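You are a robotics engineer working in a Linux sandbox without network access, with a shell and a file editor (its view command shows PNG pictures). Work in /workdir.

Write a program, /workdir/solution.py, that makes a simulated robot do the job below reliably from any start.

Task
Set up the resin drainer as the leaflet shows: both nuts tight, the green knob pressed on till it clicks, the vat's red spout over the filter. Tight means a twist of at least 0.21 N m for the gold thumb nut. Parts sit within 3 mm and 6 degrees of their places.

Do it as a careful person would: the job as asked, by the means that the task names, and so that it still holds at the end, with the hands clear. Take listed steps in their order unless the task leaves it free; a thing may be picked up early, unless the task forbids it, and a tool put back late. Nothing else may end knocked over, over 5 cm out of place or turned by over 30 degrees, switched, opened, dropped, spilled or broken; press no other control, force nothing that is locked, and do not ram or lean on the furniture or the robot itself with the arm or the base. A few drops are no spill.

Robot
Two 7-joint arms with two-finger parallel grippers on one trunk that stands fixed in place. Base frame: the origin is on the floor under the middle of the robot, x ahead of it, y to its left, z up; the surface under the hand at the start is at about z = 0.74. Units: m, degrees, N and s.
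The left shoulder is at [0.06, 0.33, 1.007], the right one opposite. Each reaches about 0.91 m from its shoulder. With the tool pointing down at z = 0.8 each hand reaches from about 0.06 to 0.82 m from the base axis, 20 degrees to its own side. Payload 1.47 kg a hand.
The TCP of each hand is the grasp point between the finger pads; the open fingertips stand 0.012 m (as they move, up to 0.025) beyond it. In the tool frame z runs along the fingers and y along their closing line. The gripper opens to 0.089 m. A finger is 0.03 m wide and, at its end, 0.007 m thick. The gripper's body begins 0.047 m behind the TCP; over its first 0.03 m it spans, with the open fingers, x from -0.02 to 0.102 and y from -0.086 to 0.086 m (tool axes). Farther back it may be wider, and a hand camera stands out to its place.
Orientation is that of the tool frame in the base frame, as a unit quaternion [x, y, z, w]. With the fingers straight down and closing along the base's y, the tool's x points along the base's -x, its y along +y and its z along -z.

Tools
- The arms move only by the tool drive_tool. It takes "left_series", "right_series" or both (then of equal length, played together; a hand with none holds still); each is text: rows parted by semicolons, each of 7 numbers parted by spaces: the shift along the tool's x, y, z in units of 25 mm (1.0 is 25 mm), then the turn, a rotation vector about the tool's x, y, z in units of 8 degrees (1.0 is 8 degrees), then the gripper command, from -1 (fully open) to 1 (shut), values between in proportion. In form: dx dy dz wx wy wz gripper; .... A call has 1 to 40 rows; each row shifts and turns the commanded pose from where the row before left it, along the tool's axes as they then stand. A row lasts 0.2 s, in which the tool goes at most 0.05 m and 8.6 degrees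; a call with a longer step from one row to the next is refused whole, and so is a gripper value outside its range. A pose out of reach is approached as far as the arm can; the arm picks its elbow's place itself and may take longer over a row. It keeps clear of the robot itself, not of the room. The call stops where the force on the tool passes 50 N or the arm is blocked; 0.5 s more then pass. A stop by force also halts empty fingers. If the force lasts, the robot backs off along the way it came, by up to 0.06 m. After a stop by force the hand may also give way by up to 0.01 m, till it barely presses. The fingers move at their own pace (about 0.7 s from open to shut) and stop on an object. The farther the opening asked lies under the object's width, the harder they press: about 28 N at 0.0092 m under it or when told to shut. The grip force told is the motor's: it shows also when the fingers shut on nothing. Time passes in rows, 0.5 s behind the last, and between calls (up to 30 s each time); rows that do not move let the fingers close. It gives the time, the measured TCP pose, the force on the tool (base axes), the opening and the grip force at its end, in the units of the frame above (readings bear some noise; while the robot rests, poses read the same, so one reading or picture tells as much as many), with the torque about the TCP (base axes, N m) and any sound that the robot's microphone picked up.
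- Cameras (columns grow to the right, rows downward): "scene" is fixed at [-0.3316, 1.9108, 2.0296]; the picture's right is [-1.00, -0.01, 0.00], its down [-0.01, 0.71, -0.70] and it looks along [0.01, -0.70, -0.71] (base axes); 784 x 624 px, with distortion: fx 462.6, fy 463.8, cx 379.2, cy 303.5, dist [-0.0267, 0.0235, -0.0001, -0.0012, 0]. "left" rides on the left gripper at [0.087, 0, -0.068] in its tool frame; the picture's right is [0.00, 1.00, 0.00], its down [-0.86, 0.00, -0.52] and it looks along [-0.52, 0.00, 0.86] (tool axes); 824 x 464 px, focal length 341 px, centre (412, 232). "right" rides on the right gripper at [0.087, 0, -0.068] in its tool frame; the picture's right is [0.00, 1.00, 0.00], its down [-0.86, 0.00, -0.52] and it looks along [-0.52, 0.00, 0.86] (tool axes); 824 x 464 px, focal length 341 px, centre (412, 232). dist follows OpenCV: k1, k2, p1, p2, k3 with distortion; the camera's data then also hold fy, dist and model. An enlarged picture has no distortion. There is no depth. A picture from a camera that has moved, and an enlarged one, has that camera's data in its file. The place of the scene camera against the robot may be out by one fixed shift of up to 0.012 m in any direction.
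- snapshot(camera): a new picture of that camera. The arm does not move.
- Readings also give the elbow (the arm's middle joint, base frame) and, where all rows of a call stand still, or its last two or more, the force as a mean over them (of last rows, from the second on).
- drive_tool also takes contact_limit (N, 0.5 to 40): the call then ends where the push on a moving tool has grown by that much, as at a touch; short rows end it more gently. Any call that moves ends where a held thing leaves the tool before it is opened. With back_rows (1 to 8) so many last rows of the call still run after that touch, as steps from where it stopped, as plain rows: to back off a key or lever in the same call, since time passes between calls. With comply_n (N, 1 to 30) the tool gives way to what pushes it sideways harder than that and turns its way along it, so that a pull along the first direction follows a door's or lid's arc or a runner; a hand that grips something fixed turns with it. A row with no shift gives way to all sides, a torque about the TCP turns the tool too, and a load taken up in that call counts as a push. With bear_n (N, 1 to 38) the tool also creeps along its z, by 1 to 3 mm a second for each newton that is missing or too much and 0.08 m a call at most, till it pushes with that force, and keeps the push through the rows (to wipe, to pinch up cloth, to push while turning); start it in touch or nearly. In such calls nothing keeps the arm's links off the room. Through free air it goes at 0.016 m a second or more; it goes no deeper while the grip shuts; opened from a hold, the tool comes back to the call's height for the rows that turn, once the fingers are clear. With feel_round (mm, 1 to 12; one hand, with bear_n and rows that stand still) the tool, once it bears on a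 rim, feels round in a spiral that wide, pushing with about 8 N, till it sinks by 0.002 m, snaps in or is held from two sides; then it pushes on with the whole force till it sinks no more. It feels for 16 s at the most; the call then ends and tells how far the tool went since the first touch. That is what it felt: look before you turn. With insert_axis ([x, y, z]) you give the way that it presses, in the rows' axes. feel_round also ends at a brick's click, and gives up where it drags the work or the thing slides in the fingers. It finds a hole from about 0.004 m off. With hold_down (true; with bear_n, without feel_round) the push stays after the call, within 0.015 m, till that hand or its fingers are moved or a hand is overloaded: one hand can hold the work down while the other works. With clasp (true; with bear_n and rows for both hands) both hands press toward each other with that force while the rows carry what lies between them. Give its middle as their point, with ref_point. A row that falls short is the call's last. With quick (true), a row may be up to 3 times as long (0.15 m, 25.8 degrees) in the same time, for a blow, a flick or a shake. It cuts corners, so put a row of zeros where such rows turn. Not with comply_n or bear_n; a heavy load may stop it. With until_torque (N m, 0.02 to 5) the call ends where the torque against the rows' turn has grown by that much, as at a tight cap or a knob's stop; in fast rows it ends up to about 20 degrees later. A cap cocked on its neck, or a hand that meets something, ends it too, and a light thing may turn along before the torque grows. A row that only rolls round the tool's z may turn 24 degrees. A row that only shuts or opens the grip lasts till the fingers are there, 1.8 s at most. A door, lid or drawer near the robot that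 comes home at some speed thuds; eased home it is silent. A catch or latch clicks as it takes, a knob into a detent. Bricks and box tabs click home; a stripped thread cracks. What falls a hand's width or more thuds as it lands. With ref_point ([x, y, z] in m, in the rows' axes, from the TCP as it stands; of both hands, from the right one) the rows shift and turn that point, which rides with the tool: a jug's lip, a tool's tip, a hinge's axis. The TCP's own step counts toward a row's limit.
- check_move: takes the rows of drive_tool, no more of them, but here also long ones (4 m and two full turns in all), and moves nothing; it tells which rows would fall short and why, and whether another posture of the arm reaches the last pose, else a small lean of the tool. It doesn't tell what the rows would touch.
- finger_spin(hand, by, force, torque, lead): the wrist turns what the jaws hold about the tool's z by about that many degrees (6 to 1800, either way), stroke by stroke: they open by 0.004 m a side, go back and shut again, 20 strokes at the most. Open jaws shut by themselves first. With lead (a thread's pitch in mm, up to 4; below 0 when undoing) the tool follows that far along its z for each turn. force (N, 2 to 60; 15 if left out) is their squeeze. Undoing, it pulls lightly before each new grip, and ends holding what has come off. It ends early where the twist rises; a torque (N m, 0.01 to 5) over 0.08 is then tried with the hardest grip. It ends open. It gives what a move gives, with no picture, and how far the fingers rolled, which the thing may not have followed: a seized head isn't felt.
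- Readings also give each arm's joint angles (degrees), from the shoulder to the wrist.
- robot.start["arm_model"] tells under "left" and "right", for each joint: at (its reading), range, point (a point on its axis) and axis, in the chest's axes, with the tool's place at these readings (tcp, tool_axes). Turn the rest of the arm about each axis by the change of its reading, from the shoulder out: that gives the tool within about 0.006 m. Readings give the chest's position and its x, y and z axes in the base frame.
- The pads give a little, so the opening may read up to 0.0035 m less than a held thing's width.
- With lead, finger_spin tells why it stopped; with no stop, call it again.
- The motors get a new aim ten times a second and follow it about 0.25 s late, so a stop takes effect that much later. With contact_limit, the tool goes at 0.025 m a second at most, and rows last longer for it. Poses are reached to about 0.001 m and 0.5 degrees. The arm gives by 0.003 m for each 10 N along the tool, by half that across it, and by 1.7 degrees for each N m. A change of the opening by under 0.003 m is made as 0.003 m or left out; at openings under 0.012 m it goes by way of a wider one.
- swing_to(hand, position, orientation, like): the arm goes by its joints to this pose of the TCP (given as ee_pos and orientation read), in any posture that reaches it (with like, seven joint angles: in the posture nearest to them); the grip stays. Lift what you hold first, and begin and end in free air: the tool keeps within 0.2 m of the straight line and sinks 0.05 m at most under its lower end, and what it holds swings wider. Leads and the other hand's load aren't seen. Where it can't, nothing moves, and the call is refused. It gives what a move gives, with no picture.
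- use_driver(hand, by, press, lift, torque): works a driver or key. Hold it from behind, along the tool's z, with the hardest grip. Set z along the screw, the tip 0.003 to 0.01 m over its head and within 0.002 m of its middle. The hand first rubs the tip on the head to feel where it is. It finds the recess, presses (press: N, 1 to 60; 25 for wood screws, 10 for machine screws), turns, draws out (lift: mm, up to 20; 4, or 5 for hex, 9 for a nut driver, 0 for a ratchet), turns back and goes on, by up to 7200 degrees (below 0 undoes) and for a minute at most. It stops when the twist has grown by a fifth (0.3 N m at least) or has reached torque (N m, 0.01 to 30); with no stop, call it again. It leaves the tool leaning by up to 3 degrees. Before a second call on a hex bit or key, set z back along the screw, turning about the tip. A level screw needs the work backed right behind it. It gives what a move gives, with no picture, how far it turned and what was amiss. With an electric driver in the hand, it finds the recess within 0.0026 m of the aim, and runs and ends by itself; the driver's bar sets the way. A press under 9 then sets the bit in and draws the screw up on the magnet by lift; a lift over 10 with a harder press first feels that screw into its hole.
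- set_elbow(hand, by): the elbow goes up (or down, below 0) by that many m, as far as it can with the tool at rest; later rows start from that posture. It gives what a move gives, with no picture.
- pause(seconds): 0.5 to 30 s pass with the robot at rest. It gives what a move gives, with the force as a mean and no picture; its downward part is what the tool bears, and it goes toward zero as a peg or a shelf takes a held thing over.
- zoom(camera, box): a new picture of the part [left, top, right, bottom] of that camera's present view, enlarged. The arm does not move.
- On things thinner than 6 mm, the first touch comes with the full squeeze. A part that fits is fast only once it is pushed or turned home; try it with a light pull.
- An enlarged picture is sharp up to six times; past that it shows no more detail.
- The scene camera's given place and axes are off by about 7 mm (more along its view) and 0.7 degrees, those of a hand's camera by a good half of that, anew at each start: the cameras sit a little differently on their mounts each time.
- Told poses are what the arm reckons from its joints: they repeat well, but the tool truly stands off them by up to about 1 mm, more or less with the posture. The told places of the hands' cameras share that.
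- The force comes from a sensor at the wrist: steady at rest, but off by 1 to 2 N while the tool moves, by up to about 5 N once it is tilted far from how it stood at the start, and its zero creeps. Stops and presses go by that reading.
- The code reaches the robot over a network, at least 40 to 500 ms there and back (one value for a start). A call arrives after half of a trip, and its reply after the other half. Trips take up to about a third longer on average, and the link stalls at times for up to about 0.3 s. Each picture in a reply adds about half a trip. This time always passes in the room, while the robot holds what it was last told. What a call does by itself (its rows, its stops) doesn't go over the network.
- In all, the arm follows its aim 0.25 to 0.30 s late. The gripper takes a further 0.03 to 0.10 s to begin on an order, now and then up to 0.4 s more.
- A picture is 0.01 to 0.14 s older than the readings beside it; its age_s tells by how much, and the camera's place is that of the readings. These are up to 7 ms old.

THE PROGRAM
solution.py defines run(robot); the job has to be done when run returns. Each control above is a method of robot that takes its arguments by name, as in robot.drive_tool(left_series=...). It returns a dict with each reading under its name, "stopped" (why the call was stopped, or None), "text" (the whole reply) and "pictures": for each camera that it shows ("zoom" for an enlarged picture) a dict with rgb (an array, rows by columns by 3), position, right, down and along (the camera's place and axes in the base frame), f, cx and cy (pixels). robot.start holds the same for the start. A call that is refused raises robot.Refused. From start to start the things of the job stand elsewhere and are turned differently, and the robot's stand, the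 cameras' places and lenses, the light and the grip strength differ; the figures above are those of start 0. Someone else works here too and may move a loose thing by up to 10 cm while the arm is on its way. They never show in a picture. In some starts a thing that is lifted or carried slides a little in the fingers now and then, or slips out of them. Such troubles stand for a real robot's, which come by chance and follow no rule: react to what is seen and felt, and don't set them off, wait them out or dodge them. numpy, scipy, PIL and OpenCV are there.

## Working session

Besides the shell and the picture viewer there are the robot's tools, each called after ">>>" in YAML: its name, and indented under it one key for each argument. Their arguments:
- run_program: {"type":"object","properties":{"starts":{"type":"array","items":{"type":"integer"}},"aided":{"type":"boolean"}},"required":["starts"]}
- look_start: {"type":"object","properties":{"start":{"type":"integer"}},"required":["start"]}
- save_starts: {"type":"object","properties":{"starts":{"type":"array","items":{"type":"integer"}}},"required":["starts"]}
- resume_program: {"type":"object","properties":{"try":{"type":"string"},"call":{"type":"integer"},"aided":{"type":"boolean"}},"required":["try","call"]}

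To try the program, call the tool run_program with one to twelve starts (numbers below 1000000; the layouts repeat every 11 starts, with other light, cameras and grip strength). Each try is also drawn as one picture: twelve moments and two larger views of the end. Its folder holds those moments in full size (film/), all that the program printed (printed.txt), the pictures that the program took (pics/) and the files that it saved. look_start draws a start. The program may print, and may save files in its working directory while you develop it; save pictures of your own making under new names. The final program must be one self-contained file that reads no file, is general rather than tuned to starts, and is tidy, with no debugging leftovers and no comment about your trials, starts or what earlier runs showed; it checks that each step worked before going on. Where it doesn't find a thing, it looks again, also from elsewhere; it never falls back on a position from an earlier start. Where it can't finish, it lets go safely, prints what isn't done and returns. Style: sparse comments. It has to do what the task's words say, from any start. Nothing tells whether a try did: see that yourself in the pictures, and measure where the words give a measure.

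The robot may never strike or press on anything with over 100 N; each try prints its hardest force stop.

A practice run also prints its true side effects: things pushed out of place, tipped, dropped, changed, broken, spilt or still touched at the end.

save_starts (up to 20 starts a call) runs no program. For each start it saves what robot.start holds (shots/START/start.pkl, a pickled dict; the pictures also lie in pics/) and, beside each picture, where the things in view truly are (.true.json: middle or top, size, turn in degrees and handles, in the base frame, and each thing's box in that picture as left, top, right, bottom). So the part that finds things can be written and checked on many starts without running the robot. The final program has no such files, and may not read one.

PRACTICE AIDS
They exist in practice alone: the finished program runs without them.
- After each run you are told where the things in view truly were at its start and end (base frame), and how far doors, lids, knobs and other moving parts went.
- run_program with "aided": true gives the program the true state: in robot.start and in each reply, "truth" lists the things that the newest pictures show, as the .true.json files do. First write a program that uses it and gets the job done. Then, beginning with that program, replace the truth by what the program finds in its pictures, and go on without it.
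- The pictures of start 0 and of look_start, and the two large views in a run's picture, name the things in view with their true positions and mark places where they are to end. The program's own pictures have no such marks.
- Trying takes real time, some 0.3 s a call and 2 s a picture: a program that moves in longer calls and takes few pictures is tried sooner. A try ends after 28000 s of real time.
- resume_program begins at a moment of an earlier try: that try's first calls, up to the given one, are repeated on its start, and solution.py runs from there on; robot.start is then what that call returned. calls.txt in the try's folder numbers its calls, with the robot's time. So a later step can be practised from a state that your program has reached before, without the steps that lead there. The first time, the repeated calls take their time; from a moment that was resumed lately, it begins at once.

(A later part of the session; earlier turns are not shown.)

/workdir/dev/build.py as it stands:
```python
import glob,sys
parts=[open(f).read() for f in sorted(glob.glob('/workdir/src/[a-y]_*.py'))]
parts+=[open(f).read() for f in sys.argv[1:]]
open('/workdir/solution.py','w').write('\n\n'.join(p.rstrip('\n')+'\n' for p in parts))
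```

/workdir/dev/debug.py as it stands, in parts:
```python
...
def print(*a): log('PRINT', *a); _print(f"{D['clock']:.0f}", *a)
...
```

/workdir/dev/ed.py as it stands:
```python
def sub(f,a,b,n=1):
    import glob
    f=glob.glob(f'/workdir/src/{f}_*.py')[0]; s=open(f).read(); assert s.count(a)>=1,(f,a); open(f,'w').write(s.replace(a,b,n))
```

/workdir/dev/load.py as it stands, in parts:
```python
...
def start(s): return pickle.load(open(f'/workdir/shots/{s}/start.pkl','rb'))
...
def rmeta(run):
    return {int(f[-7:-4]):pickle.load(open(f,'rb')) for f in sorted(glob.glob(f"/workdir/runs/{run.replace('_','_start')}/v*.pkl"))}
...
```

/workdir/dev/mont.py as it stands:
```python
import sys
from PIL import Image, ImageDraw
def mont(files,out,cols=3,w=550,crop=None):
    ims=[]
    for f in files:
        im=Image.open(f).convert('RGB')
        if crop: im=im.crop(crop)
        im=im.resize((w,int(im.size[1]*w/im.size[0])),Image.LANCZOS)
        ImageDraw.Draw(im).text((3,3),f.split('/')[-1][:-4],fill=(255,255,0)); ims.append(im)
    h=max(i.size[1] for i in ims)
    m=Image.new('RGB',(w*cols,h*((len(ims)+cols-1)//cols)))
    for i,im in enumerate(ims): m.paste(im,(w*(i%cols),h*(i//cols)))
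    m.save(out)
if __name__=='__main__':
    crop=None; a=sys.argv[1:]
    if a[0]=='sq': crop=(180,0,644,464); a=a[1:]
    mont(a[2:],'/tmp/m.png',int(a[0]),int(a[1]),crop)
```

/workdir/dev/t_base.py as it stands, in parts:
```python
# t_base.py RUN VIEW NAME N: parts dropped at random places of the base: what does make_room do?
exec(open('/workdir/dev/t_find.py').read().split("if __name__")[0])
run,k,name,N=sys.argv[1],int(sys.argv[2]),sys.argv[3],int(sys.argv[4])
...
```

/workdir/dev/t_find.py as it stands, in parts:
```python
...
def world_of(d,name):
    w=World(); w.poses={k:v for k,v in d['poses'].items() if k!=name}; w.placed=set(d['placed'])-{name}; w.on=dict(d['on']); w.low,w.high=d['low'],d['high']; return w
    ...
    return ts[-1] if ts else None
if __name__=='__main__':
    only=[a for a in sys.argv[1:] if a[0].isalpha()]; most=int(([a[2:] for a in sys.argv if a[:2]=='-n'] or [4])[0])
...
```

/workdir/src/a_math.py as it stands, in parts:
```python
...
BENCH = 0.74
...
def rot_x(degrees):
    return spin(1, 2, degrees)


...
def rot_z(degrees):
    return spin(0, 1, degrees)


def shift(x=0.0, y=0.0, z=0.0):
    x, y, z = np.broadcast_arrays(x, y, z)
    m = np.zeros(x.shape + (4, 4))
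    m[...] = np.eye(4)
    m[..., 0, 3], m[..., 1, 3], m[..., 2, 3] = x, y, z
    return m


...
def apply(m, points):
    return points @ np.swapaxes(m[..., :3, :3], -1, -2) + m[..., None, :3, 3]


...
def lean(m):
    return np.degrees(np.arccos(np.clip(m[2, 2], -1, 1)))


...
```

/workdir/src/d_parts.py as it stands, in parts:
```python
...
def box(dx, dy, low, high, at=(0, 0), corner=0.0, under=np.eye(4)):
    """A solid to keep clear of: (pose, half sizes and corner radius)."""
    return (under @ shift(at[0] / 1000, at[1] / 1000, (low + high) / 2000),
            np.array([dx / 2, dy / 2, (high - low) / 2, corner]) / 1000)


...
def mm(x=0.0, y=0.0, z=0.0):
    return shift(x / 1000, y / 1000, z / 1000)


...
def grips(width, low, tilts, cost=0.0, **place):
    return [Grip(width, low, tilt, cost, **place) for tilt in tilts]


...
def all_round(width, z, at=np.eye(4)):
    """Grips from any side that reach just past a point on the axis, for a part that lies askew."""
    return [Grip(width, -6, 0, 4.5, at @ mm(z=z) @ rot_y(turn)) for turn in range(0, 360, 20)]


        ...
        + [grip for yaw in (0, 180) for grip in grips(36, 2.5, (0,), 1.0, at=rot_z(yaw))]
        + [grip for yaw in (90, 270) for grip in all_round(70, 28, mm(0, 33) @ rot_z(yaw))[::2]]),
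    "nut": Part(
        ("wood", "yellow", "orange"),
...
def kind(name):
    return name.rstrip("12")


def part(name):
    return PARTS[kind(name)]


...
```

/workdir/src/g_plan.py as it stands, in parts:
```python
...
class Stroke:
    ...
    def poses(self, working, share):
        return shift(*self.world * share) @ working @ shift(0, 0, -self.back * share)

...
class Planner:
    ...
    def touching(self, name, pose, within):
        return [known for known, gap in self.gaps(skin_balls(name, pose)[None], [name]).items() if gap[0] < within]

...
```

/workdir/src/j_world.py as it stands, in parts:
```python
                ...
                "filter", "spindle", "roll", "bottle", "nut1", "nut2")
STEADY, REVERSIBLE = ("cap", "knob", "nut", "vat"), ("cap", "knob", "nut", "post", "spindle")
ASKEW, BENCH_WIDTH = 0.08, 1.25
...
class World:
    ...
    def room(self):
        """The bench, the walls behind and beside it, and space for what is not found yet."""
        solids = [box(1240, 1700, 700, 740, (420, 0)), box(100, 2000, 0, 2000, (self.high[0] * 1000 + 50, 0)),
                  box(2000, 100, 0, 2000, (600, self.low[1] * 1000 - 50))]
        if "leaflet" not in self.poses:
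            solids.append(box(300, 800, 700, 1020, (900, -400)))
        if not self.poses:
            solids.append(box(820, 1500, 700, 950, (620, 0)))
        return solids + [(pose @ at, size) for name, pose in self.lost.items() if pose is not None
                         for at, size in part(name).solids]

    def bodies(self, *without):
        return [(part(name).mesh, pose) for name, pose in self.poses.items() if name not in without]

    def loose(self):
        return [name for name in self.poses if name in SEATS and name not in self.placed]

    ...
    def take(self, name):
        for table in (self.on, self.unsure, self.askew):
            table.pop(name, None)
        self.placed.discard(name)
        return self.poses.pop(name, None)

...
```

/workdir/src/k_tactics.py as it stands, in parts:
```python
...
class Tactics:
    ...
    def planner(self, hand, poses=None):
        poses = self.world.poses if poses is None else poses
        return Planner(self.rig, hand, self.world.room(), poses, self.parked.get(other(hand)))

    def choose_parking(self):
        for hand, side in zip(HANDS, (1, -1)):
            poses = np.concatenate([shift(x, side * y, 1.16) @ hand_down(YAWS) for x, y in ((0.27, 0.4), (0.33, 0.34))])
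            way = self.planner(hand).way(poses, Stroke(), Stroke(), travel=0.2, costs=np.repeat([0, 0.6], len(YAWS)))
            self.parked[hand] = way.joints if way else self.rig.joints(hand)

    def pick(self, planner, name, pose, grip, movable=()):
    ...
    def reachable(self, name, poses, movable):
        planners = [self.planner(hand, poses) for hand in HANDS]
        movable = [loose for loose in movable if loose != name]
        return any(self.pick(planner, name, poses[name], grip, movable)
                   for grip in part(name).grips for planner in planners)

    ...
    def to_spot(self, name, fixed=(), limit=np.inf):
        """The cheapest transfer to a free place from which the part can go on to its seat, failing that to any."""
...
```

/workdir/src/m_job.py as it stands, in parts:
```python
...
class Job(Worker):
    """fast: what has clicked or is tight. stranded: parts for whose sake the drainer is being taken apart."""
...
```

>>> run_program:
  starts: [96,97,98,99,100,101,102,103]
  aided: true

```text
start 96: the program ran to its end; ended at 1090 s after 709 calls; force stops 0; side effects: none; picture: runs/038_start96/film.png
truly, at the start (base frame, m): drainer base middle [0.518, -0.157, 0.761], turned -175.0 degrees; square post middle [0.701, 0.208, 0.837], turned -97.0 degrees; square post middle [0.694, 0.143, 0.837], turned -97.0 degrees; small brown bottle middle [0.49, 0.197, 0.79], turned -87.0 degrees; blue funnel middle [0.507, 0.107, 0.767], turned 168.0 degrees; pink filter middle [0.649, 0.392, 0.759], turned -12.0 degrees; yellow cradle middle [0.526, -0.465, 0.769], turned -105.0 degrees; small black vat middle [0.71, -0.376, 0.754], turned -4.0 degrees; orange scraper middle [0.605, 0.03, 0.808], turned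 -97.0 degrees; red bottle top middle [0.918, 0.275, 0.749], turned -114.0 degrees; wooden spindle middle [0.809, 0.028, 0.812], turned 58.0 degrees; short paper roll middle [0.9, 0.093, 0.795], turned -128.0 degrees; gold thumb nut middle [0.651, -0.559, 0.747], turned -114.0 degrees; gold thumb nut middle [0.666, -0.493, 0.747], turned -150.0 degrees; green knob middle [0.735, -0.137, 0.749], turned -5.0 degrees
truly, at the end (base frame, m): drainer base middle [0.518, -0.157, 0.761], turned -175.0 degrees; square post middle [0.431, -0.205, 0.846], turned -176.0 degrees; square post middle [0.613, -0.188, 0.845], turned -87.0 degrees; small brown bottle middle [0.515, -0.117, 0.804], turned -112.0 degrees; blue funnel middle [0.515, -0.118, 0.863], turned 110.0 degrees; pink filter middle [0.515, -0.117, 0.883], turned -53.0 degrees; yellow cradle middle [0.521, -0.183, 0.945], turned -175.0 degrees; small black vat middle [0.522, -0.189, 0.966], turned -175.0 degrees; orange scraper middle [0.633, -0.107, 0.816], turned -175.0 degrees; red bottle top middle [0.58, -0.095, 0.763], turned -143.0 degrees; wooden spindle middle [0.415, -0.125, 0.825], turned -10.0 degrees; short paper roll middle [0.415, -0.125, 0.825], turned 174.0 degrees; gold thumb nut middle [0.613, -0.188, 0.931], turned -124.0 degrees; gold thumb nut middle [0.431, -0.205, 0.932], turned 92.0 degrees; green knob middle [0.415, -0.125, 0.896], turned 30.0 degrees
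242 the post has slipped out of the fingers; trying again
474 the filter is not where it was; trying again
483 the cradle met something as it was set down; trying again
607 the nut has slipped out of the fingers; trying again
1090 The drainer is set up.

start 97: the program ran to its end; ended at 1492 s after 861 calls; force stops 1, the hardest at 95 N; side effects: none; picture: runs/038_start97/film.png
truly, at the start (base frame, m): drainer base middle [0.467, -0.081, 0.761], turned -15.0 degrees; square post middle [0.69, 0.281, 0.837], turned -81.0 degrees; square post middle [0.699, 0.217, 0.837], turned -81.0 degrees; small brown bottle middle [0.693, -0.062, 0.79], turned -166.0 degrees; blue funnel middle [0.728, 0.358, 0.767], turned -107.0 degrees; pink filter middle [0.478, 0.262, 0.759], turned -49.0 degrees; yellow cradle middle [0.427, -0.365, 0.769], turned -148.0 degrees; small black vat middle [0.702, -0.391, 0.754], turned -14.0 degrees; orange scraper middle [0.644, 0.084, 0.808], turned -81.0 degrees; red bottle top middle [0.495, 0.132, 0.749], turned 94.0 degrees; wooden spindle middle [0.769, -0.007, 0.812], turned -22.0 degrees; short paper roll middle [0.831, 0.334, 0.795], turned -174.0 degrees; gold thumb nut middle [0.651, -0.245, 0.747], turned -28.0 degrees; gold thumb nut middle [0.589, -0.616, 0.747], turned 64.0 degrees; green knob middle [0.818, 0.101, 0.749], turned 89.0 degrees; wooden parts block middle [0.659, 0.185, 0.757], turned -81.0 degrees
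truly, at the end (base frame, m): drainer base middle [0.467, -0.081, 0.761], turned -15.0 degrees; square post middle [0.389, -0.018, 0.845], turned -107.0 degrees; square post middle [0.567, -0.066, 0.845], turned -107.0 degrees; small brown bottle middle [0.457, -0.119, 0.804], turned 120.0 degrees; blue funnel middle [0.457, -0.119, 0.863], turned 180.0 degrees; pink filter middle [0.457, -0.12, 0.883], turned -124.0 degrees; yellow cradle middle [0.474, -0.056, 0.945], turned -15.0 degrees; small black vat middle [0.475, -0.05, 0.965], turned -15.0 degrees; orange scraper middle [0.344, -0.088, 0.816], turned 165.0 degrees; red bottle top middle [0.388, -0.118, 0.763], turned 31.0 degrees; wooden spindle middle [0.554, -0.145, 0.825], turned -37.0 degrees; short paper roll middle [0.554, -0.145, 0.825], turned 130.0 degrees; gold thumb nut middle [0.389, -0.018, 0.931], turned -22.0 degrees; gold thumb nut middle [0.567, -0.066, 0.931], turned -140.0 degrees; green knob middle [0.554, -0.145, 0.896], turned -36.0 degrees
99 the cap is not where it was; trying again
102 the cap is not where it was; trying again
156 the scraper can't be put there as it is held; trying again
221 the scraper is not seen to sit right; trying again
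567 the knob has slipped out of the fingers; trying again
809 the nut has slipped out of the fingers; trying again
1275 the vat has slipped out of the fingers; trying again
1280 the left arm stopped: stopped (left hand): the force on the tool passed its limit at 95 N (the readings are from after the stop); the commanded pose is now the measured one
1334 the vat is nowhere to be seen; trying again
1492 The drainer is set up.

start 98: the program ran to its end; ended at 1221 s after 749 calls; force stops 0; side effects: ds nut1 on the floor; picture: runs/038_start98/film.png
truly, at the start (base frame, m): drainer base middle [0.598, -0.002, 0.761], turned -10.0 degrees; square post middle [0.692, 0.454, 0.837], turned -92.0 degrees; square post middle [0.689, 0.389, 0.837], turned -92.0 degrees; small brown bottle middle [0.712, 0.176, 0.79], turned -48.0 degrees; blue funnel middle [0.503, 0.448, 0.767], turned -122.0 degrees; pink filter middle [0.539, 0.178, 0.759], turned -163.0 degrees; yellow cradle middle [0.458, -0.187, 0.769], turned 0.0 degrees; small black vat middle [0.684, -0.22, 0.754], turned 179.0 degrees; orange scraper middle [0.609, 0.269, 0.808], turned -92.0 degrees; red bottle top middle [0.909, 0.315, 0.749], turned -44.0 degrees; wooden spindle middle [0.842, 0.106, 0.812], turned 85.0 degrees; short paper roll middle [0.849, 0.528, 0.795], turned -51.0 degrees; gold thumb nut middle [0.517, -0.343, 0.747], turned 6.0 degrees; gold thumb nut middle [0.594, -0.33, 0.747], turned -178.0 degrees; green knob middle [0.764, 0.301, 0.749], turned 169.0 degrees; wooden parts block middle [0.643, 0.366, 0.757], turned -92.0 degrees
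truly, at the end (base frame, m): drainer base middle [0.598, -0.002, 0.761], turned -10.0 degrees; square post middle [0.696, 0.022, 0.845], turned -100.0 degrees; square post middle [0.515, 0.054, 0.845], turned -100.0 degrees; small brown bottle middle [0.592, -0.042, 0.804], turned -89.0 degrees; blue funnel middle [0.592, -0.041, 0.863], turned -118.0 degrees; pink filter middle [0.592, -0.042, 0.883], turned -173.0 degrees; yellow cradle middle [0.602, 0.024, 0.945], turned -10.0 degrees; small black vat middle [0.684, -0.22, 0.754], turned 179.0 degrees; orange scraper middle [0.473, -0.02, 0.816], turned 170.0 degrees; red bottle top middle [0.523, -0.045, 0.763], turned -86.0 degrees; short paper roll middle [0.69, -0.059, 0.825], turned -75.0 degrees; gold thumb nut middle [0.515, 0.054, 0.939], turned 6.0 degrees; gold thumb nut middle [0.962, 0.778, 0.007], turned -57.0 degrees
152 the spindle has slipped out of the fingers; trying again
193 the spindle has slipped out of the fingers; trying again
368 the knob has slipped out of the fingers; trying again
558 the nut has slipped out of the fingers; trying again
648 the nut is nowhere to be seen; trying again
730 the nut is nowhere to be seen; trying again
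853 the nut can't be taken as it lies; trying again
908 the nut can't be taken as it lies; trying again
955 the nut is nowhere to be seen; trying again
1000 the nut is nowhere to be seen; trying again
1038 the nut can't be taken as it lies; trying again
1090 the nut is nowhere to be seen; trying again
1122 the nut can't be taken as it lies; trying again
1170 the nut can't be taken as it lies; trying again
1185 the nut can't be taken as it lies; trying again
1199 the nut can't be taken as it lies; trying again
1221 Not done: nut1, nut2, vat

start 99: the program ran to its end; ended at 1365 s after 657 calls; force stops 0; side effects: none; picture: runs/038_start99/film.png
truly, at the start (base frame, m): drainer base middle [0.581, -0.031, 0.761], turned -170.0 degrees; square post middle [0.686, 0.344, 0.837], turned -85.0 degrees; square post middle [0.692, 0.279, 0.837], turned -85.0 degrees; small brown bottle middle [0.667, 0.438, 0.79], turned 94.0 degrees; blue funnel middle [0.833, 0.351, 0.767], turned -92.0 degrees; pink filter middle [0.45, 0.399, 0.759], turned -104.0 degrees; yellow cradle middle [0.48, -0.299, 0.769], turned 39.0 degrees; small black vat middle [0.694, -0.259, 0.754], turned 3.0 degrees; orange scraper middle [0.628, 0.15, 0.808], turned -85.0 degrees; red bottle top middle [0.914, 0.29, 0.749], turned 10.0 degrees; wooden spindle middle [0.493, 0.109, 0.812], turned 172.0 degrees; short paper roll middle [0.468, 0.274, 0.795], turned -84.0 degrees; gold thumb nut middle [0.704, -0.437, 0.747], turned 164.0 degrees; gold thumb nut middle [0.614, -0.451, 0.747], turned -177.0 degrees; green knob middle [0.803, -0.052, 0.749], turned 52.0 degrees; wooden parts block middle [0.649, 0.25, 0.757], turned -85.0 degrees
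truly, at the end (base frame, m): drainer base middle [0.581, -0.031, 0.761], turned -170.0 degrees; square post middle [0.411, 0.22, 0.831], turned -90.0 degrees; square post middle [0.679, -0.054, 0.845], turned -170.0 degrees; small brown bottle middle [0.574, 0.009, 0.804], turned 29.0 degrees; blue funnel middle [0.575, 0.009, 0.863], turned 158.0 degrees; pink filter middle [0.576, 0.008, 0.883], turned -170.0 degrees; yellow cradle middle [0.57, -0.111, 0.77], turned -123.0 degrees; small black vat middle [0.43, -0.339, 0.754], turned 0.0 degrees; orange scraper middle [0.69, 0.029, 0.816], turned 10.0 degrees; red bottle top middle [0.636, 0.036, 0.763], turned 35.0 degrees; wooden spindle middle [0.476, -0.01, 0.825], turned 153.0 degrees; short paper roll middle [0.476, -0.009, 0.825], turned -133.0 degrees; gold thumb nut middle [0.704, -0.437, 0.747], turned 164.0 degrees; gold thumb nut middle [0.614, -0.451, 0.747], turned -177.0 degrees; green knob middle [0.476, -0.01, 0.896], turned 77.0 degrees
477 the cradle has slipped out of the fingers; trying again
567 the vat has slipped out of the fingers; trying again
639 the cradle can't be taken as it lies; trying again
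727 the cradle can't be taken as it lies; trying again
809 the cradle can't be taken as it lies; trying again
885 the cradle can't be taken as it lies; trying again
954 the cradle can't be taken as it lies; trying again
1028 the cradle can't be taken as it lies; trying again
1095 the cradle can't be taken as it lies; trying again
1169 the cradle can't be taken as it lies; trying again
1236 the cradle can't be taken as it lies; trying again
1301 the cradle can't be taken as it lies; trying again
1361 the cradle can't be taken as it lies; trying again
1365 Not done: post2, cradle, nut1, nut2, vat

start 100: the program ran to its end; ended at 1103 s after 730 calls; force stops 0; side effects: none; picture: runs/038_start100/film.png
truly, at the start (base frame, m): drainer base middle [0.654, -0.112, 0.761], turned -89.0 degrees; square post middle [0.599, 0.32, 0.837], turned -77.0 degrees; square post middle [0.614, 0.256, 0.837], turned -77.0 degrees; small brown bottle middle [0.743, 0.164, 0.79], turned -116.0 degrees; blue funnel middle [0.598, 0.402, 0.759], turned 162.0 degrees; pink filter middle [0.909, 0.3, 0.759], turned 156.0 degrees; yellow cradle middle [0.529, -0.397, 0.769], turned -64.0 degrees; small black vat middle [0.895, -0.112, 0.754], turned -74.0 degrees; orange scraper middle [0.568, 0.12, 0.808], turned -77.0 degrees; red bottle top middle [0.629, 0.443, 0.749], turned 176.0 degrees; wooden spindle middle [0.798, 0.29, 0.812], turned 175.0 degrees; short paper roll middle [0.469, 0.011, 0.795], turned 30.0 degrees; gold thumb nut middle [0.668, -0.625, 0.747], turned -87.0 degrees; gold thumb nut middle [0.699, -0.414, 0.747], turned -169.0 degrees; green knob middle [0.811, 0.026, 0.749], turned -7.0 degrees; wooden parts block middle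 [0.576, 0.222, 0.757], turned -77.0 degrees
truly, at the end (base frame, m): drainer base middle [0.654, -0.112, 0.761], turned -89.0 degrees; square post middle [0.696, -0.202, 0.846], turned -90.0 degrees; square post middle [0.692, -0.019, 0.846], turned -90.0 degrees; small brown bottle middle [0.614, -0.113, 0.804], turned -160.0 degrees; blue funnel middle [0.614, -0.114, 0.863], turned -131.0 degrees; pink filter middle [0.614, -0.115, 0.883], turned 127.0 degrees; yellow cradle middle [0.679, -0.111, 0.945], turned -88.0 degrees; small black vat middle [0.686, -0.112, 0.966], turned -88.0 degrees; orange scraper middle [0.612, 0.005, 0.816], turned -89.0 degrees; red bottle top middle [0.598, -0.047, 0.763], turned 103.0 degrees; short paper roll middle [0.617, -0.212, 0.825], turned -29.0 degrees; gold thumb nut middle [0.696, -0.202, 0.932], turned -29.0 degrees; gold thumb nut middle [0.692, -0.019, 0.931], turned -117.0 degrees; green knob middle [0.617, -0.212, 0.896], turned -7.0 degrees
260 the roll is not where it was; trying again
370 the knob has turned in the fingers; trying again
415 the knob has turned in the fingers; trying again
1102 The drainer is set up.

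start 101: the program ran to its end; ended at 1123 s after 596 calls; force stops 0; side effects: none; picture: runs/038_start101/film.png
truly, at the start (base frame, m): drainer base middle [0.55, -0.006, 0.761], turned 175.0 degrees; square post middle [0.673, 0.405, 0.837], turned -90.0 degrees; square post middle [0.673, 0.34, 0.837], turned -90.0 degrees; small brown bottle middle [0.657, 0.493, 0.79], turned -93.0 degrees; blue funnel middle [0.514, 0.443, 0.767], turned 150.0 degrees; pink filter middle [0.384, 0.211, 0.759], turned -179.0 degrees; yellow cradle middle [0.498, -0.355, 0.769], turned -88.0 degrees; small black vat middle [0.664, -0.205, 0.754], turned -72.0 degrees; orange scraper middle [0.598, 0.218, 0.808], turned -90.0 degrees; red bottle top middle [0.793, 0.324, 0.749], turned 118.0 degrees; wooden spindle middle [0.496, 0.122, 0.812], turned 71.0 degrees; short paper roll middle [0.873, 0.049, 0.795], turned 110.0 degrees; gold thumb nut middle [0.598, -0.357, 0.747], turned -23.0 degrees; gold thumb nut middle [0.63, -0.419, 0.747], turned -173.0 degrees; green knob middle [0.888, 0.423, 0.749], turned -111.0 degrees; wooden parts block middle [0.628, 0.315, 0.757], turned -90.0 degrees
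truly, at the end (base frame, m): drainer base middle [0.55, -0.006, 0.761], turned 175.0 degrees; square post middle [0.454, -0.037, 0.845], turned -98.0 degrees; square post middle [0.638, -0.054, 0.845], turned 173.0 degrees; small brown bottle middle [0.554, 0.034, 0.804], turned -128.0 degrees; blue funnel middle [0.554, 0.034, 0.863], turned 100.0 degrees; pink filter middle [0.555, 0.034, 0.883], turned 161.0 degrees; yellow cradle middle [0.548, -0.032, 0.945], turned 175.0 degrees; small black vat middle [0.547, -0.038, 0.965], turned 175.0 degrees; orange scraper middle [0.672, 0.022, 0.816], turned -5.0 degrees; red bottle top middle [0.62, 0.043, 0.763], turned 124.0 degrees; wooden spindle middle [0.454, 0.043, 0.825], turned 65.0 degrees; short paper roll middle [0.454, 0.042, 0.825], turned 168.0 degrees; gold thumb nut middle [0.454, -0.037, 0.931], turned 45.0 degrees; gold thumb nut middle [0.638, -0.054, 0.931], turned -168.0 degrees; green knob middle [0.454, 0.043, 0.896], turned -117.0 degrees
68 the cap has slipped out of the fingers; trying again
281 the roll has slipped out of the fingers; trying again
559 the cradle has slipped out of the fingers; trying again
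1032 the vat is not where it was; trying again
1122 The drainer is set up.

start 102: the program ran to its end; ended at 1063 s after 631 calls; force stops 0; side effects: none; picture: runs/038_start102/film.png
truly, at the start (base frame, m): drainer base middle [0.469, -0.026, 0.761], turned 13.0 degrees; square post middle [0.675, 0.328, 0.837], turned -90.0 degrees; square post middle [0.675, 0.263, 0.837], turned -90.0 degrees; small brown bottle middle [0.88, 0.417, 0.79], turned 143.0 degrees; blue funnel middle [0.857, 0.214, 0.767], turned 21.0 degrees; pink filter middle [0.484, 0.177, 0.759], turned -99.0 degrees; yellow cradle middle [0.605, -0.307, 0.769], turned 68.0 degrees; small black vat middle [0.763, -0.01, 0.754], turned -108.0 degrees; orange scraper middle [0.6, 0.141, 0.808], turned -90.0 degrees; red bottle top middle [0.524, 0.427, 0.749], turned -32.0 degrees; wooden spindle middle [0.461, 0.318, 0.812], turned -172.0 degrees; short paper roll middle [0.758, 0.262, 0.795], turned 10.0 degrees; gold thumb nut middle [0.704, -0.509, 0.747], turned -103.0 degrees; green knob middle [0.747, 0.115, 0.749], turned -13.0 degrees; leaflet middle [0.881, -0.353, 0.873], turned -89.0 degrees
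truly, at the end (base frame, m): drainer base middle [0.469, -0.026, 0.761], turned 13.0 degrees; square post middle [0.55, 0.033, 0.845], turned -170.0 degrees; square post middle [0.37, -0.007, 0.845], turned -80.0 degrees; small brown bottle middle [0.477, -0.065, 0.804], turned 51.0 degrees; blue funnel middle [0.477, -0.065, 0.863], turned -41.0 degrees; pink filter middle [0.477, -0.064, 0.883], turned -102.0 degrees; yellow cradle middle [0.462, -0.001, 0.945], turned 13.0 degrees; small black vat middle [0.461, 0.005, 0.965], turned 13.0 degrees; orange scraper middle [0.365, -0.09, 0.816], turned -167.0 degrees; red bottle top middle [0.416, -0.095, 0.763], turned -80.0 degrees; short paper roll middle [0.575, -0.042, 0.825], turned 10.0 degrees; gold thumb nut middle [0.37, -0.007, 0.931], turned -22.0 degrees; gold thumb nut middle [0.55, 0.033, 0.931], turned 122.0 degrees; green knob middle [0.575, -0.043, 0.896], turned 11.0 degrees
300 the knob has slipped out of the fingers; trying again
345 the knob can't be put there as it is held; trying again
451 the post has slipped out of the fingers; trying again
541 the cradle has slipped out of the fingers; trying again
971 the vat has slipped out of the fingers; trying again
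1063 The drainer is set up.

start 103: the program ran to its end; ended at 904 s after 520 calls; force stops 0; side effects: none; picture: runs/038_start103/film.png
truly, at the start (base frame, m): drainer base middle [0.55, 0.09, 0.761], turned -14.0 degrees; square post middle [0.673, 0.455, 0.837], turned -90.0 degrees; square post middle [0.673, 0.39, 0.837], turned -90.0 degrees; small brown bottle middle [0.916, 0.247, 0.79], turned 89.0 degrees; blue funnel middle [0.836, 0.396, 0.767], turned 145.0 degrees; pink filter middle [0.476, 0.292, 0.759], turned -96.0 degrees; yellow cradle middle [0.43, -0.165, 0.769], turned 71.0 degrees; small black vat middle [0.698, -0.252, 0.754], turned -13.0 degrees; orange scraper middle [0.598, 0.267, 0.808], turned -90.0 degrees; red bottle top middle [0.753, 0.488, 0.749], turned 110.0 degrees; wooden spindle middle [0.67, -0.065, 0.812], turned -127.0 degrees; short paper roll middle [0.487, 0.486, 0.795], turned 174.0 degrees; gold thumb nut middle [0.747, -0.44, 0.747], turned 163.0 degrees; gold thumb nut middle [0.68, -0.428, 0.747], turned -151.0 degrees; green knob middle [0.808, 0.24, 0.749], turned 11.0 degrees; wooden parts block middle [0.628, 0.365, 0.757], turned -90.0 degrees
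truly, at the end (base frame, m): drainer base middle [0.55, 0.09, 0.761], turned -14.0 degrees; square post middle [0.649, 0.106, 0.845], turned -107.0 degrees; square post middle [0.471, 0.151, 0.845], turned 164.0 degrees; small brown bottle middle [0.541, 0.052, 0.804], turned 0.0 degrees; blue funnel middle [0.541, 0.051, 0.863], turned 130.0 degrees; pink filter middle [0.542, 0.05, 0.883], turned -96.0 degrees; yellow cradle middle [0.556, 0.116, 0.945], turned -14.0 degrees; small black vat middle [0.557, 0.122, 0.965], turned -14.0 degrees; orange scraper middle [0.427, 0.081, 0.816], turned 166.0 degrees; red bottle top middle [0.472, 0.052, 0.763], turned 92.0 degrees; wooden spindle middle [0.637, 0.027, 0.825], turned -111.0 degrees; short paper roll middle [0.638, 0.027, 0.825], turned 95.0 degrees; gold thumb nut middle [0.649, 0.106, 0.931], turned 167.0 degrees; gold thumb nut middle [0.471, 0.151, 0.931], turned -68.0 degrees; green knob middle [0.637, 0.027, 0.896], turned 12.0 degrees
464 the nut has slipped out of the fingers; trying again
904 The drainer is set up.
```

```bash
cd /workdir && python3 dev/lg.py 038_97 1250 1345 -a | cut -c1-200 | head -60; ls runs/038_start97/v*.jpg | tail -42 | xargs -n1 basename | tr '\n' ' '
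```

```text
1251.3 #743 drive r 5 p [ 567. -66.4 1004.2] F [-0.1 0.1 -0.2] w 37.4 0.0 q
1251.3 refit v239 base True [0.91] 186 tint 0.92 0.00 26 d[-0.2 -0. 0. ] 0.2deg T[ 1.1 0.1 -0.2] yaw -0.3
1251.3 refit v239 cradle True [0.93] 480 tint 0.84 0.00 53 d[0.2 0.2 0.3] 0.5deg T[0.3 0.6 0.7] tilt 0.2/0 yaw 0.2
1251.3 refit v239 post2 True [0.95] 82 tint 0.62 0.00 1 d[ 1.2 -0. 0. ] 1.1deg T[ 0.9 -0.5 0.5] tilt 0.3/0 yaw 3.3
1251.3 refit v239 nut2 True [0.9] 111 tint 0.98 0.00 52 d[ 0.8 -1.4 0.5] 0.1deg T[ 0.7 -0.2 0.8] tilt 0.1/0
1251.3 < confirm nut2 seat d[ 0.8 -1.4 0.5] 0.1deg
1251.3 > install ==== vat
1251.3 > fetch vat r g7(0) 1.0+0.8=1.8 to [ 0.48 -0.04]
1253.8 #745 drive r 1 p [ 567. -66.4 1004.4] F [-0.2 0.1 -0.2] w 28.4 0.1 q
1256.0 #746 swing r p [ 720.9 -322.9 841.6] F [-0.4 -0.1 -0.2] w 28.4 0.1 [8 46 -11 72 9 63 11]
1256.0 refit v240 vat True [0.72] 387 tint 0.97 0.01 56 d[ 0.6 -0.6 0. ] 0.1deg T[ 1.2 -0.7 -0.2] yaw -0.5
1259.0 #748 drive r 9 {6} p [ 719.9 -323.4 800.5] F [0.0 0.2 0.1] w 28.4 0.1 q
1259.0 refit v241 vat True [0.69] 456 tint 0.95 0.02 55 d[ 0.1 -0.3 0. ] 0.0deg T[ 1.2 -1. -0.2] yaw -0.5
1261.3 #750 drive r 6 {6} p [ 721.1 -323.8 771.8] F [-0.1 0.0 -0.1] w 28.4 0.0 q
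1261.3 refit v242 vat True [0.77] 452 tint 0.86 0.00 47 d[0.1 0. 0. ] 0.1deg T[ 1.4 -0.9 -0.2] yaw -0.6
1263.0 #752 drive r 1 p [ 720.9 -323.9 771.7] F [0.2 -0.3 -0.2] w 11.9 28.7 q
1265.1 #753 drive r 7 p [ 720.8 -323.8 821.7] F [0.0 0.1 -2.0] w 11.9 28.3 q
1265.1 held v243 vat [157 160] d[-0.1 -0. 0.3] 0.3deg T[ 0.8 0. -0.4] tilt 0.3/0 yaw 0.2
1265.1 > insert ==
1268.3 #755 swing r p [ 524.1 -19.2 1099.3] F [-0.1 0.5 -2.3] w 11.9 27.7 [-36 0 63 103 24 59 33]
1268.3 PRINT DROP vat [ 513. -59. 1041.]
1269.7 #756 drive r 1 p [ 524.3 -19.2 1099.4] F [-0.3 0.4 -0.3] w 37.4 0.0 q
1271.0 #757 drive r 1 p [ 524.3 -19.2 1099.4] F [-0.3 0.5 -0.3] w 0.0 22.6 q
1271.0 > abandon ==
1272.1 #758 drive r 1 p [ 524.3 -19.3 1099.4] F [-0.3 0.4 -0.5] w 28.1 0.1 q
1274.9 #759 drive r 5 {8} p [ 524. -19.3 1148.4] F [-0.1 0.4 -0.4] w 28.1 0.1 q
1274.9 PRINT the vat has slipped out of the fingers; trying again
1274.9 > search ==== vat
1277.5 #760 swing r p [ 269.7 -400.4 1159.6] F [-0.1 -0.3 0.0] w 28.1 0.1 [1 -46 -9 121 -7 104 22]
1279.5 #761 swing l p [ 514.2 11.3 1026.8] F [0.5 2.1 1.6] w 40.3 0.1 [16 7 14 103 16 61 -60] STOP stopped (left hand): the force on the tool passed its limit at 95 N (the readings are from 
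1279.5 PRINT the left arm stopped: stopped (left hand): the force on the tool passed its limit at 95 N (the readings are from after the stop); the commanded pose is now the measured one
1281.9 #763 swing l p [ 270.2 399.6 1160.3] F [0.5 0.4 -0.1] w 40.0 0.0 [-3 -46 -8 121 -5 104 -54]
1285.1 #764 swing r p [ 615.1 -131.7 960.1] F [0.2 -0.1 -0.1] w 28.1 0.1 [15 30 2 76 6 80 46]
1287.5 #765 drive r 1 p [ 614.8 -130.7 959. ] F [0.1 -0.1 0.1] w 88.6 0.0 q
1290.9 #767 swing r p [ 439. -27.4 1206.6] F [0.2 0.0 -0.4] w 88.6 0.0 [31 14 15 58 -10 112 -50]
1292.7 #768 swing r p [449.4 34.7 959.1] F [0.0 -0.1 -0.1] w 88.6 0.0 [35 15 14 100 -14 70 -67]
1292.7 refit v244 base True [0.72] 666 tint 0.99 0.00 82 d[-0.2 -0.2 0. ] 0.0deg T[ 0.8 -0.1 -0.2] yaw -0.2
1292.7 < find vat 0.00 [8s]
1301.8 #770 swing r p [ 424.7 11.5 1010.5] F [-0.1 -0.2 0.4] w 88.6 0.0 [34 6 14 102 -12 75 -69]
1304.3 #771 swing r p [ 269.7 -400.8 1160.1] F [0.3 0.0 -0.2] w 88.6 0.1 [1 -46 -9 121 -7 104 2]
1308.4 #772 swing l p [ 401. 325.8 1099.9] F [0.4 0.2 0.7] w 40.0 0.0 [120 -72 -48 101 -49 137 -145]
1309.8 #773 drive l 1 p [ 401. 325.8 1099.8] F [0.3 0.2 0.6] w 88.9 0.0 q
1313.5 #775 swing l p [ 270.1 400.3 1160. ] F [0.3 0.6 0.1] w 88.9 0.0 [-4 -46 -7 121 -5 104 -75]
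1317.2 #776 swing r p [ 402.3 -233.1 1100.1] F [0.3 0.0 0.1] w 88.6 0.0 [24 -14 -13 109 7 96 -137]
1319.8 #778 swing r p [ 563.4 -371.8 1099.9] F [0.1 0.6 -0.5] w 88.6 0.1 [82 -24 -82 100 -1 73 -67]
1322.7 #780 swing r p [ 722.4 -159.7 1109.4] F [-0.2 0.3 -0.6] w 88.6 0.0 [33 17 -21 88 4 42 3]
1325.0 #782 swing r p [ 405.8 -317.9 1120.6] F [0.0 0.0 0.2] w 88.6 0.1 [2 -25 0 116 0 89 24]
1327.5 #784 swing r p [ 270.9 -399.3 1160.2] F [0.2 0.3 -0.1] w 88.6 0.1 [1 -46 -9 121 -7 104 23]
1330.2 #785 swing l p [ 571.1 92.4 1100.6] F [0.7 1.4 -0.6] w 88.9 0.1 [6 4 12 97 21 65 -59]
1333.8 #787 swing l p [ 738.3 340.9 1099.3] F [1.6 0.8 -2.3] w 88.9 0.1 [18 14 -20 94 -7 36 18]
1333.8 refit v244 base True [0.73] 2687 tint 0.99 0.00 233 d[0. 0.3 0. ] 0.0deg T[ 0.8 0.2 -0.2] yaw -0.2
1333.8 < find vat 0.00 [11s]
1333.8 PRINT the vat is nowhere to be seen; trying again
1333.8 > search ==== vat
v236_look.jpg v237_look.jpg v238_look.jpg v239_look.jpg v240_look.jpg v241_look.jpg v242_look.jpg v243_vat.jpg v244_search.jpg v245_search.jpg v246_search.jpg v247_search.jpg v248_search.jpg v249_search.jpg v250_search.jpg v251_search.jpg v252_search.jpg v253_search.jpg v254_search.jpg v255_search.jpg v256_search.jpg v257_search.jpg v258_search.jpg v259_search.jpg v260_search.jpg v261_search.jpg v262_search.jpg v263_search.jpg v264_search.jpg v265_search.jpg v266_search.jpg v267_look.jpg v268_look.jpg v269_look.jpg v270_vat.jpg v271_vat.jpg v272_vat.jpg v273_vat.jpg v274_look.jpg v275_inspect.jpg v276_inspect.jpg v277_inspect.jpg 
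```

```bash
cd /workdir && python3 dev/lg.py 038_99 470 735 | cut -c1-170 | head -24; ls runs/038_start99/v*search.jpg | sed -n '1,14p' | xargs -n1 basename | tr '\n' ' '; A=$(ls runs/038_start99/v*search.jpg | tail -3); python3 dev/mont.py 3 520 runs/038_start97/v244_search.jpg runs/038_start97/v245_search.jpg runs/038_start97/v246_search.jpg $A runs/038_start97/v27[567]_inspect.jpg
```

```text
 470.7 #327 drive r 1 p [ 595.8 -102.3 1009.3] F [0.4 0.1 -0.3] w 88.8 0.0 HEARD thud
 477.1 PRINT the cradle has slipped out of the fingers; trying again
 477.1 > search ==== cradle
 494.6 < find cradle 0.90 [ 0.59 -0.12 0.77] on None ASKEW [0.11 0.26 0.38 0.98 0.98] T[ 1.5 -0.4 0.1] tilt 146.1/146 yaw -0.5 [7s]
 518.6 < find cradle 0.88 [ 0.59 -0.12 0.77] on None ASKEW [0.13 0.23 0.38 0.96 0.96] T[ 1.6 -0.8 0.4] tilt 146.0/146 yaw -0.5 [7s]
 518.6 > fetch vat r g84(0) 0.3+0.5=2.3 to [ 0.44 -0.34]
 560.7 PRINT DROP vat [ 683. -256. 857.]
 561.8 #364 drive r 1 p [ 642.8 -257.7 890. ] F [0.2 -0.2 -0.4] w 37.6 0.1 HEARD thud
 566.7 PRINT the vat has slipped out of the fingers; trying again
 566.7 > search ==== vat
 573.8 < find vat 0.90 [ 0.64 -0.26 0.75] on None [0.9 0.72 0 0 0 0.92 0.91] T[ 0.6 -0.4 -0.1] yaw -0.5 [6s]
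 587.7 < find vat 0.97 [ 0.64 -0.26 0.75] on None [0.97 0.74 0 0.17 0 0.97 0.97] T[ 0.2 -1.1 -0.1] yaw -0.5 [6s]
 587.7 > fetch vat r g21(0) 1.3+0.4=3.7 to [ 0.43 -0.33]
 636.0 < lower height 0.4 off [0.4 0.4]
 639.0 PRINT the cradle can't be taken as it lies; trying again
 639.0 > search ==== cradle
 653.3 < find cradle 0.86 [ 0.59 -0.12 0.77] on None ASKEW [0.12 0.26 0.44 0.95 0.94] T[ 1.4 -1. 0.3] tilt 146.0/146 yaw -0.7 [7s]
 667.2 < find cradle 0.86 [ 0.59 -0.12 0.77] on None ASKEW [0.11 0.23 0.43 0.94 0.94] T[ 1.4 -0.7 0.8] tilt 145.4/146 yaw -0.5 [7s]
 667.2 > fetch post2 l g0(0) 1.0+0.4=2.6 to [0.41 0.22]
 723.5 < lower height 0.2 off [ 2.2 -0.8]
 726.6 PRINT the cradle can't be taken as it lies; trying again
 726.6 > search ==== cradle
v122_search.jpg v123_search.jpg v124_search.jpg v125_search.jpg v126_search.jpg v127_search.jpg v132_search.jpg v133_search.jpg v134_search.jpg v135_search.jpg v136_search.jpg v137_search.jpg v144_search.jpg v145_search.jpg 
```

View /tmp/m.png

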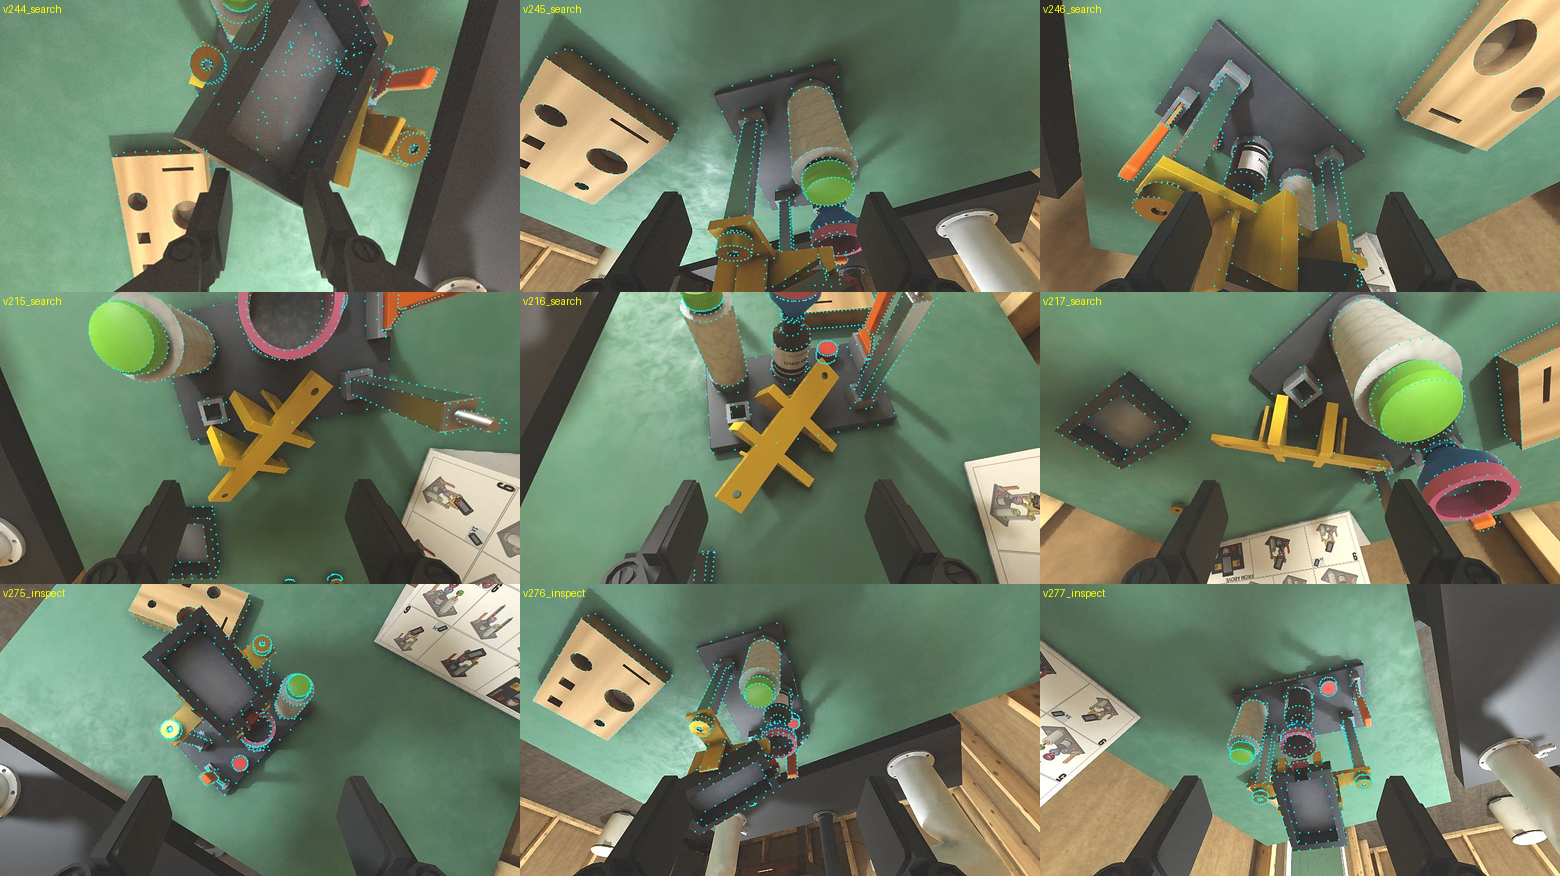

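```bash
cd /workdir && cat dev/mkresume.py; cat > /tmp/e.py <<'EOF'
exec(open('/workdir/dev/ed.py').read())
sub('j','''        if not self.poses:
            solids.append(box(820, 1500, 700, 950, (620, 0)))
''','''        if not self.poses:
            solids.append(box(820, 1500, 700, 950, (620, 0)))
        # A large part that was dropped may have lodged on top of the drainer.
        reach = max((part(name).mesh.radius for name in self.lost if kind(name) in self.fallen), default=0)
        if reach > 0.035:
            solids += [(self.poses[name] @ at, size + reach) for name in self.placed for at, size in part(name).solids]
''')
sub('d','''        + [grip for yaw in (90, 270) for grip in all_round(70, 28, mm(0, 33) @ rot_z(yaw))[::2]]),
''','''        + [grip for yaw in (90, 270) for grip in all_round(70, 28, mm(0, 33) @ rot_z(yaw))[::2]],
        [rot_x(-90)]),
''')
sub('j','STEADY, REVERSIBLE = ("cap", "knob", "nut", "vat"),','STEADY, REVERSIBLE = ("cap", "knob", "nut", "cradle", "vat"),')
EOF
python3 /tmp/e.py; cat > /tmp/t.py <<'EOF'
exec(open('/workdir/dev/t_find.py').read().split("if __name__")[0])
M=rmeta('038_99'); print([k for k in M if 'cradle' in M[k]['poses'] and lean(M[k]['poses']['cradle'])>100][:5])
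k=[k for k in M if 'cradle' in M[k]['poses'] and lean(M[k]['poses']['cradle'])>100][0]
class R: pass
r=R(); r.start=start(0); J=Job(r); J.world=J.tactics.world=w=world_of(M[k],'vat'); T=J.tactics; T.choose_parking()
print(part('cradle').rests[1], apply(part('cradle').rests[1],np.array([[0,.045,0],[0,-.074,0]])))
t0=time.time(); t=T.to_spot('cradle'); print(t and (t.pick.hand,part('cradle').grips.index(t.pick.grip),t.cost,lean(t.goal),t.blockers),time.time()-t0, T.reachable('cradle',w.poses,[]))
rng=np.random.default_rng(0); w.take('cradle')
for turn in (177,148,-90):
  R_=rot_x(turn); rest=shift(0,0,-(part('cradle').mesh.points@R_[2,:3]).min())@R_; out=[]
  for i in range(10):
    while True:
        p=shift(rng.uniform(.35,.75),rng.uniform(-.4,.4),BENCH)@rot_z(rng.uniform(0,360))@rest
        w.take('cradle')
        if not T.planner('left').touching('cradle',p,.002) or T.planner('left').touching('cradle',p,.002)==['room']: break
    w.poses['cradle']=p; s=''
    for step in range(3):
        t=T.to_spot('cradle')
        if not t: s+='X' if T.reachable('cradle',w.poses,w.loose()) else 'U'; break
        s+=f'{lean(t.goal):.0f}>'; w.poses['cradle']=t.goal
        if lean(t.goal)<5: break
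    out.append(s)
  print(turn,out,flush=True)
EOF
OMP_NUM_THREADS=1 timeout 570 python3 /tmp/t.py
```

```text
# mkresume.py RUN VIEW lostname: dev/resume.py gives the program the state of that moment in place of the survey
exec(open('/workdir/dev/load.py').read())
import base64
run,k=sys.argv[1],int(sys.argv[2]); M=rmeta(run); d=M[k]
lens={e['hand']:(e['mount'],e['green']) for e in M.values()}
f=f'/tmp/ref_{run}.pkl'
import os
if os.path.exists(f): lens={h:(pickle.load(open(f,'rb'))[h],lens[h][1]) for h in lens}
S=dict(poses={a:b.tolist() for a,b in d['poses'].items()},placed=sorted(d['placed']),on=d['on'],low=d['low'].tolist(),high=d['high'].tolist(),lens={h:(a.tolist(),b.tolist()) for h,(a,b) in lens.items()},lost={n:np.array(eval(p)).tolist() for n,p in (a.split('=') for a in sys.argv[3:])},model={k:start(0)[k] for k in ('arm_model','chest position','chest axes')})
open('/workdir/dev/resume.py','w').write(f'S = {S!r}\n'+'''
_init = Rig.__init__
def init(self, robot):
    for k, v in S['model'].items(): robot.start.setdefault(k, v)
    _init(self, robot)
Rig.__init__ = init
def survey(self):
    w = self.world; D['job'] = self; w.poses = {a: np.array(b) for a, b in S['poses'].items()}; w.placed = set(S['placed']); w.on = S['on']; w.low, w.high = np.array(S['low']), np.array(S['high'])
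    for h, (a, b) in S['lens'].items(): self.rig.lens[h].mount, self.rig.lens[h].green = np.array(a), np.array(b, 'f4')
    for n, p in S['lost'].items(): w.drop(n, shift(*p))
    self.fast = {n for n in FASTENED if n in w.placed}; self.tactics.choose_parking()
Job.survey = survey
''')
print('call',d['call'])
[128, 129, 130, 131, 132]
[[ 1.  0.  0.  0.]
 [ 0.  0.  1. -0.]
 [ 0. -1.  0.  0.]
 [ 0.  0.  0.  1.]] [[ 0.  -0.   0. ]
 [ 0.  -0.   0.1]]
None 1.7022624015808105 True
177 ['X', 'X', 'X', 'X', 'X', 'X', 'X', 'X', 'X', 'X']
148 ['X', 'X', 'X', 'X', 'X', 'X', 'X', 'X', 'X', 'X']
-90 ['U', '0>', 'U', 'U', '0>', 'U', 'U', '0>', '0>', '0>']
```

```bash
cd /workdir && cat > /tmp/e.py <<'EOF'
exec(open('/workdir/dev/ed.py').read())
sub('d','''        + [grip for yaw in (90, 270) for grip in all_round(70, 28, mm(0, 33) @ rot_z(yaw))[::2]],
''','''        + [grip for yaw in (90, 270) for y, z in ((33, 28), (-40, 9))
           for grip in all_round(70, z, mm(0, y) @ rot_z(yaw))],
''')
sub('d','[rot_x(-90)]),','[rot_x(-90), rot_x(176.8)]),')
EOF
python3 /tmp/e.py; OMP_NUM_THREADS=1 timeout 570 python3 /tmp/t.py
```

```text
[128, 129, 130, 131, 132]
[[ 1.  0.  0.  0.]
 [ 0.  0.  1. -0.]
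 [ 0. -1.  0.  0.]
 [ 0.  0.  0.  1.]] [[ 0.  -0.   0. ]
 [ 0.  -0.   0.1]]
('right', 105, np.float64(11.127397721746291), np.float64(90.0), set()) 5.307129859924316 True
177 ['90>0>', '90>0>', '90>0>', '90>0>', '90>0>', '90>0>', '90>0>', '90>0>', '90>0>', '90>0>']
148 ['90>0>', '90>0>', '90>0>', '177>90>0>', '90>0>', '90>0>', '90>0>', '90>0>', '90>0>', '90>0>']
-90 ['U', '0>', '90>0>', '90>0>', '0>', '90>0>', '90>0>', '0>', '0>', '0>']
```

```bash
cd /workdir && python3 dev/lg.py 038_99 466 482 -a | cut -c1-150; sed -n '329,336p' runs/038_start99/calls.txt | cut -c1-120; sed -n '758,763p' runs/038_start97/calls.txt | cut -c1-120;  python3 dev/mkresume.py 038_99 122 "cradle=[0.59,-0.1,0.74]" && python3 dev/build.py dev/debug.py dev/resume.py
```

```text
 467.4 #325 swing r p [ 539.7 -171.2 1085.5] F [0.3 0.2 -1.6] w 69.9 27.9 [15 6 4 91 -2 84 -22]
 469.4 #326 swing r p [ 595.8 -102.1 1009.2] F [0.3 0.1 -1.6] w 69.9 27.9 [15 21 11 83 -5 76 -74]
 469.4 PRINT DROP cradle [590. -71. 977.]
 470.7 #327 drive r 1 p [ 595.8 -102.3 1009.3] F [0.4 0.1 -0.3] w 88.8 0.0 HEARD thud
 472.0 #328 drive r 1 p [ 595.8 -102.3 1009.2] F [0.1 0.1 0.0] w 54.9 0.0 q
 472.0 > abandon ==
 473.3 #329 drive r 1 p [ 595.8 -102.3 1009.2] F [0.2 0.1 -0.2] w 86.1 0.0 q
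 477.1 #330 drive r 7 {8} p [ 595.3 -102.1 1084.7] F [0.2 -0.2 -0.2] w 86.1 0.2 q
 477.1 PRINT the cradle has slipped out of the fingers; trying again
 477.1 > search ==== cradle
 478.7 #331 swing r p [587.7 -70.6 986.2] F [0.4 -0.1 0.0] w 86.1 0.1 [5 16 15 98 23 59 -81]
 480.1 #332 drive r 1 p [587.8 -70.7 986.3] F [0.3 0.0 -0.3] w 88.8 0.1 q
329 473.3 s drive_tool
330 477.1 s drive_tool
331 478.7 s swing_to
332 480.1 s drive_tool
333 480.3 s snapshot
334 483.0 s swing_to
335 485.3 s swing_to
336 486.4 s swing_to
758 1272.1 s drive_tool
759 1274.9 s drive_tool
760 1277.5 s swing_to
761 1279.5 s swing_to
762 1279.7 s snapshot
763 1281.9 s swing_to
call 333
```

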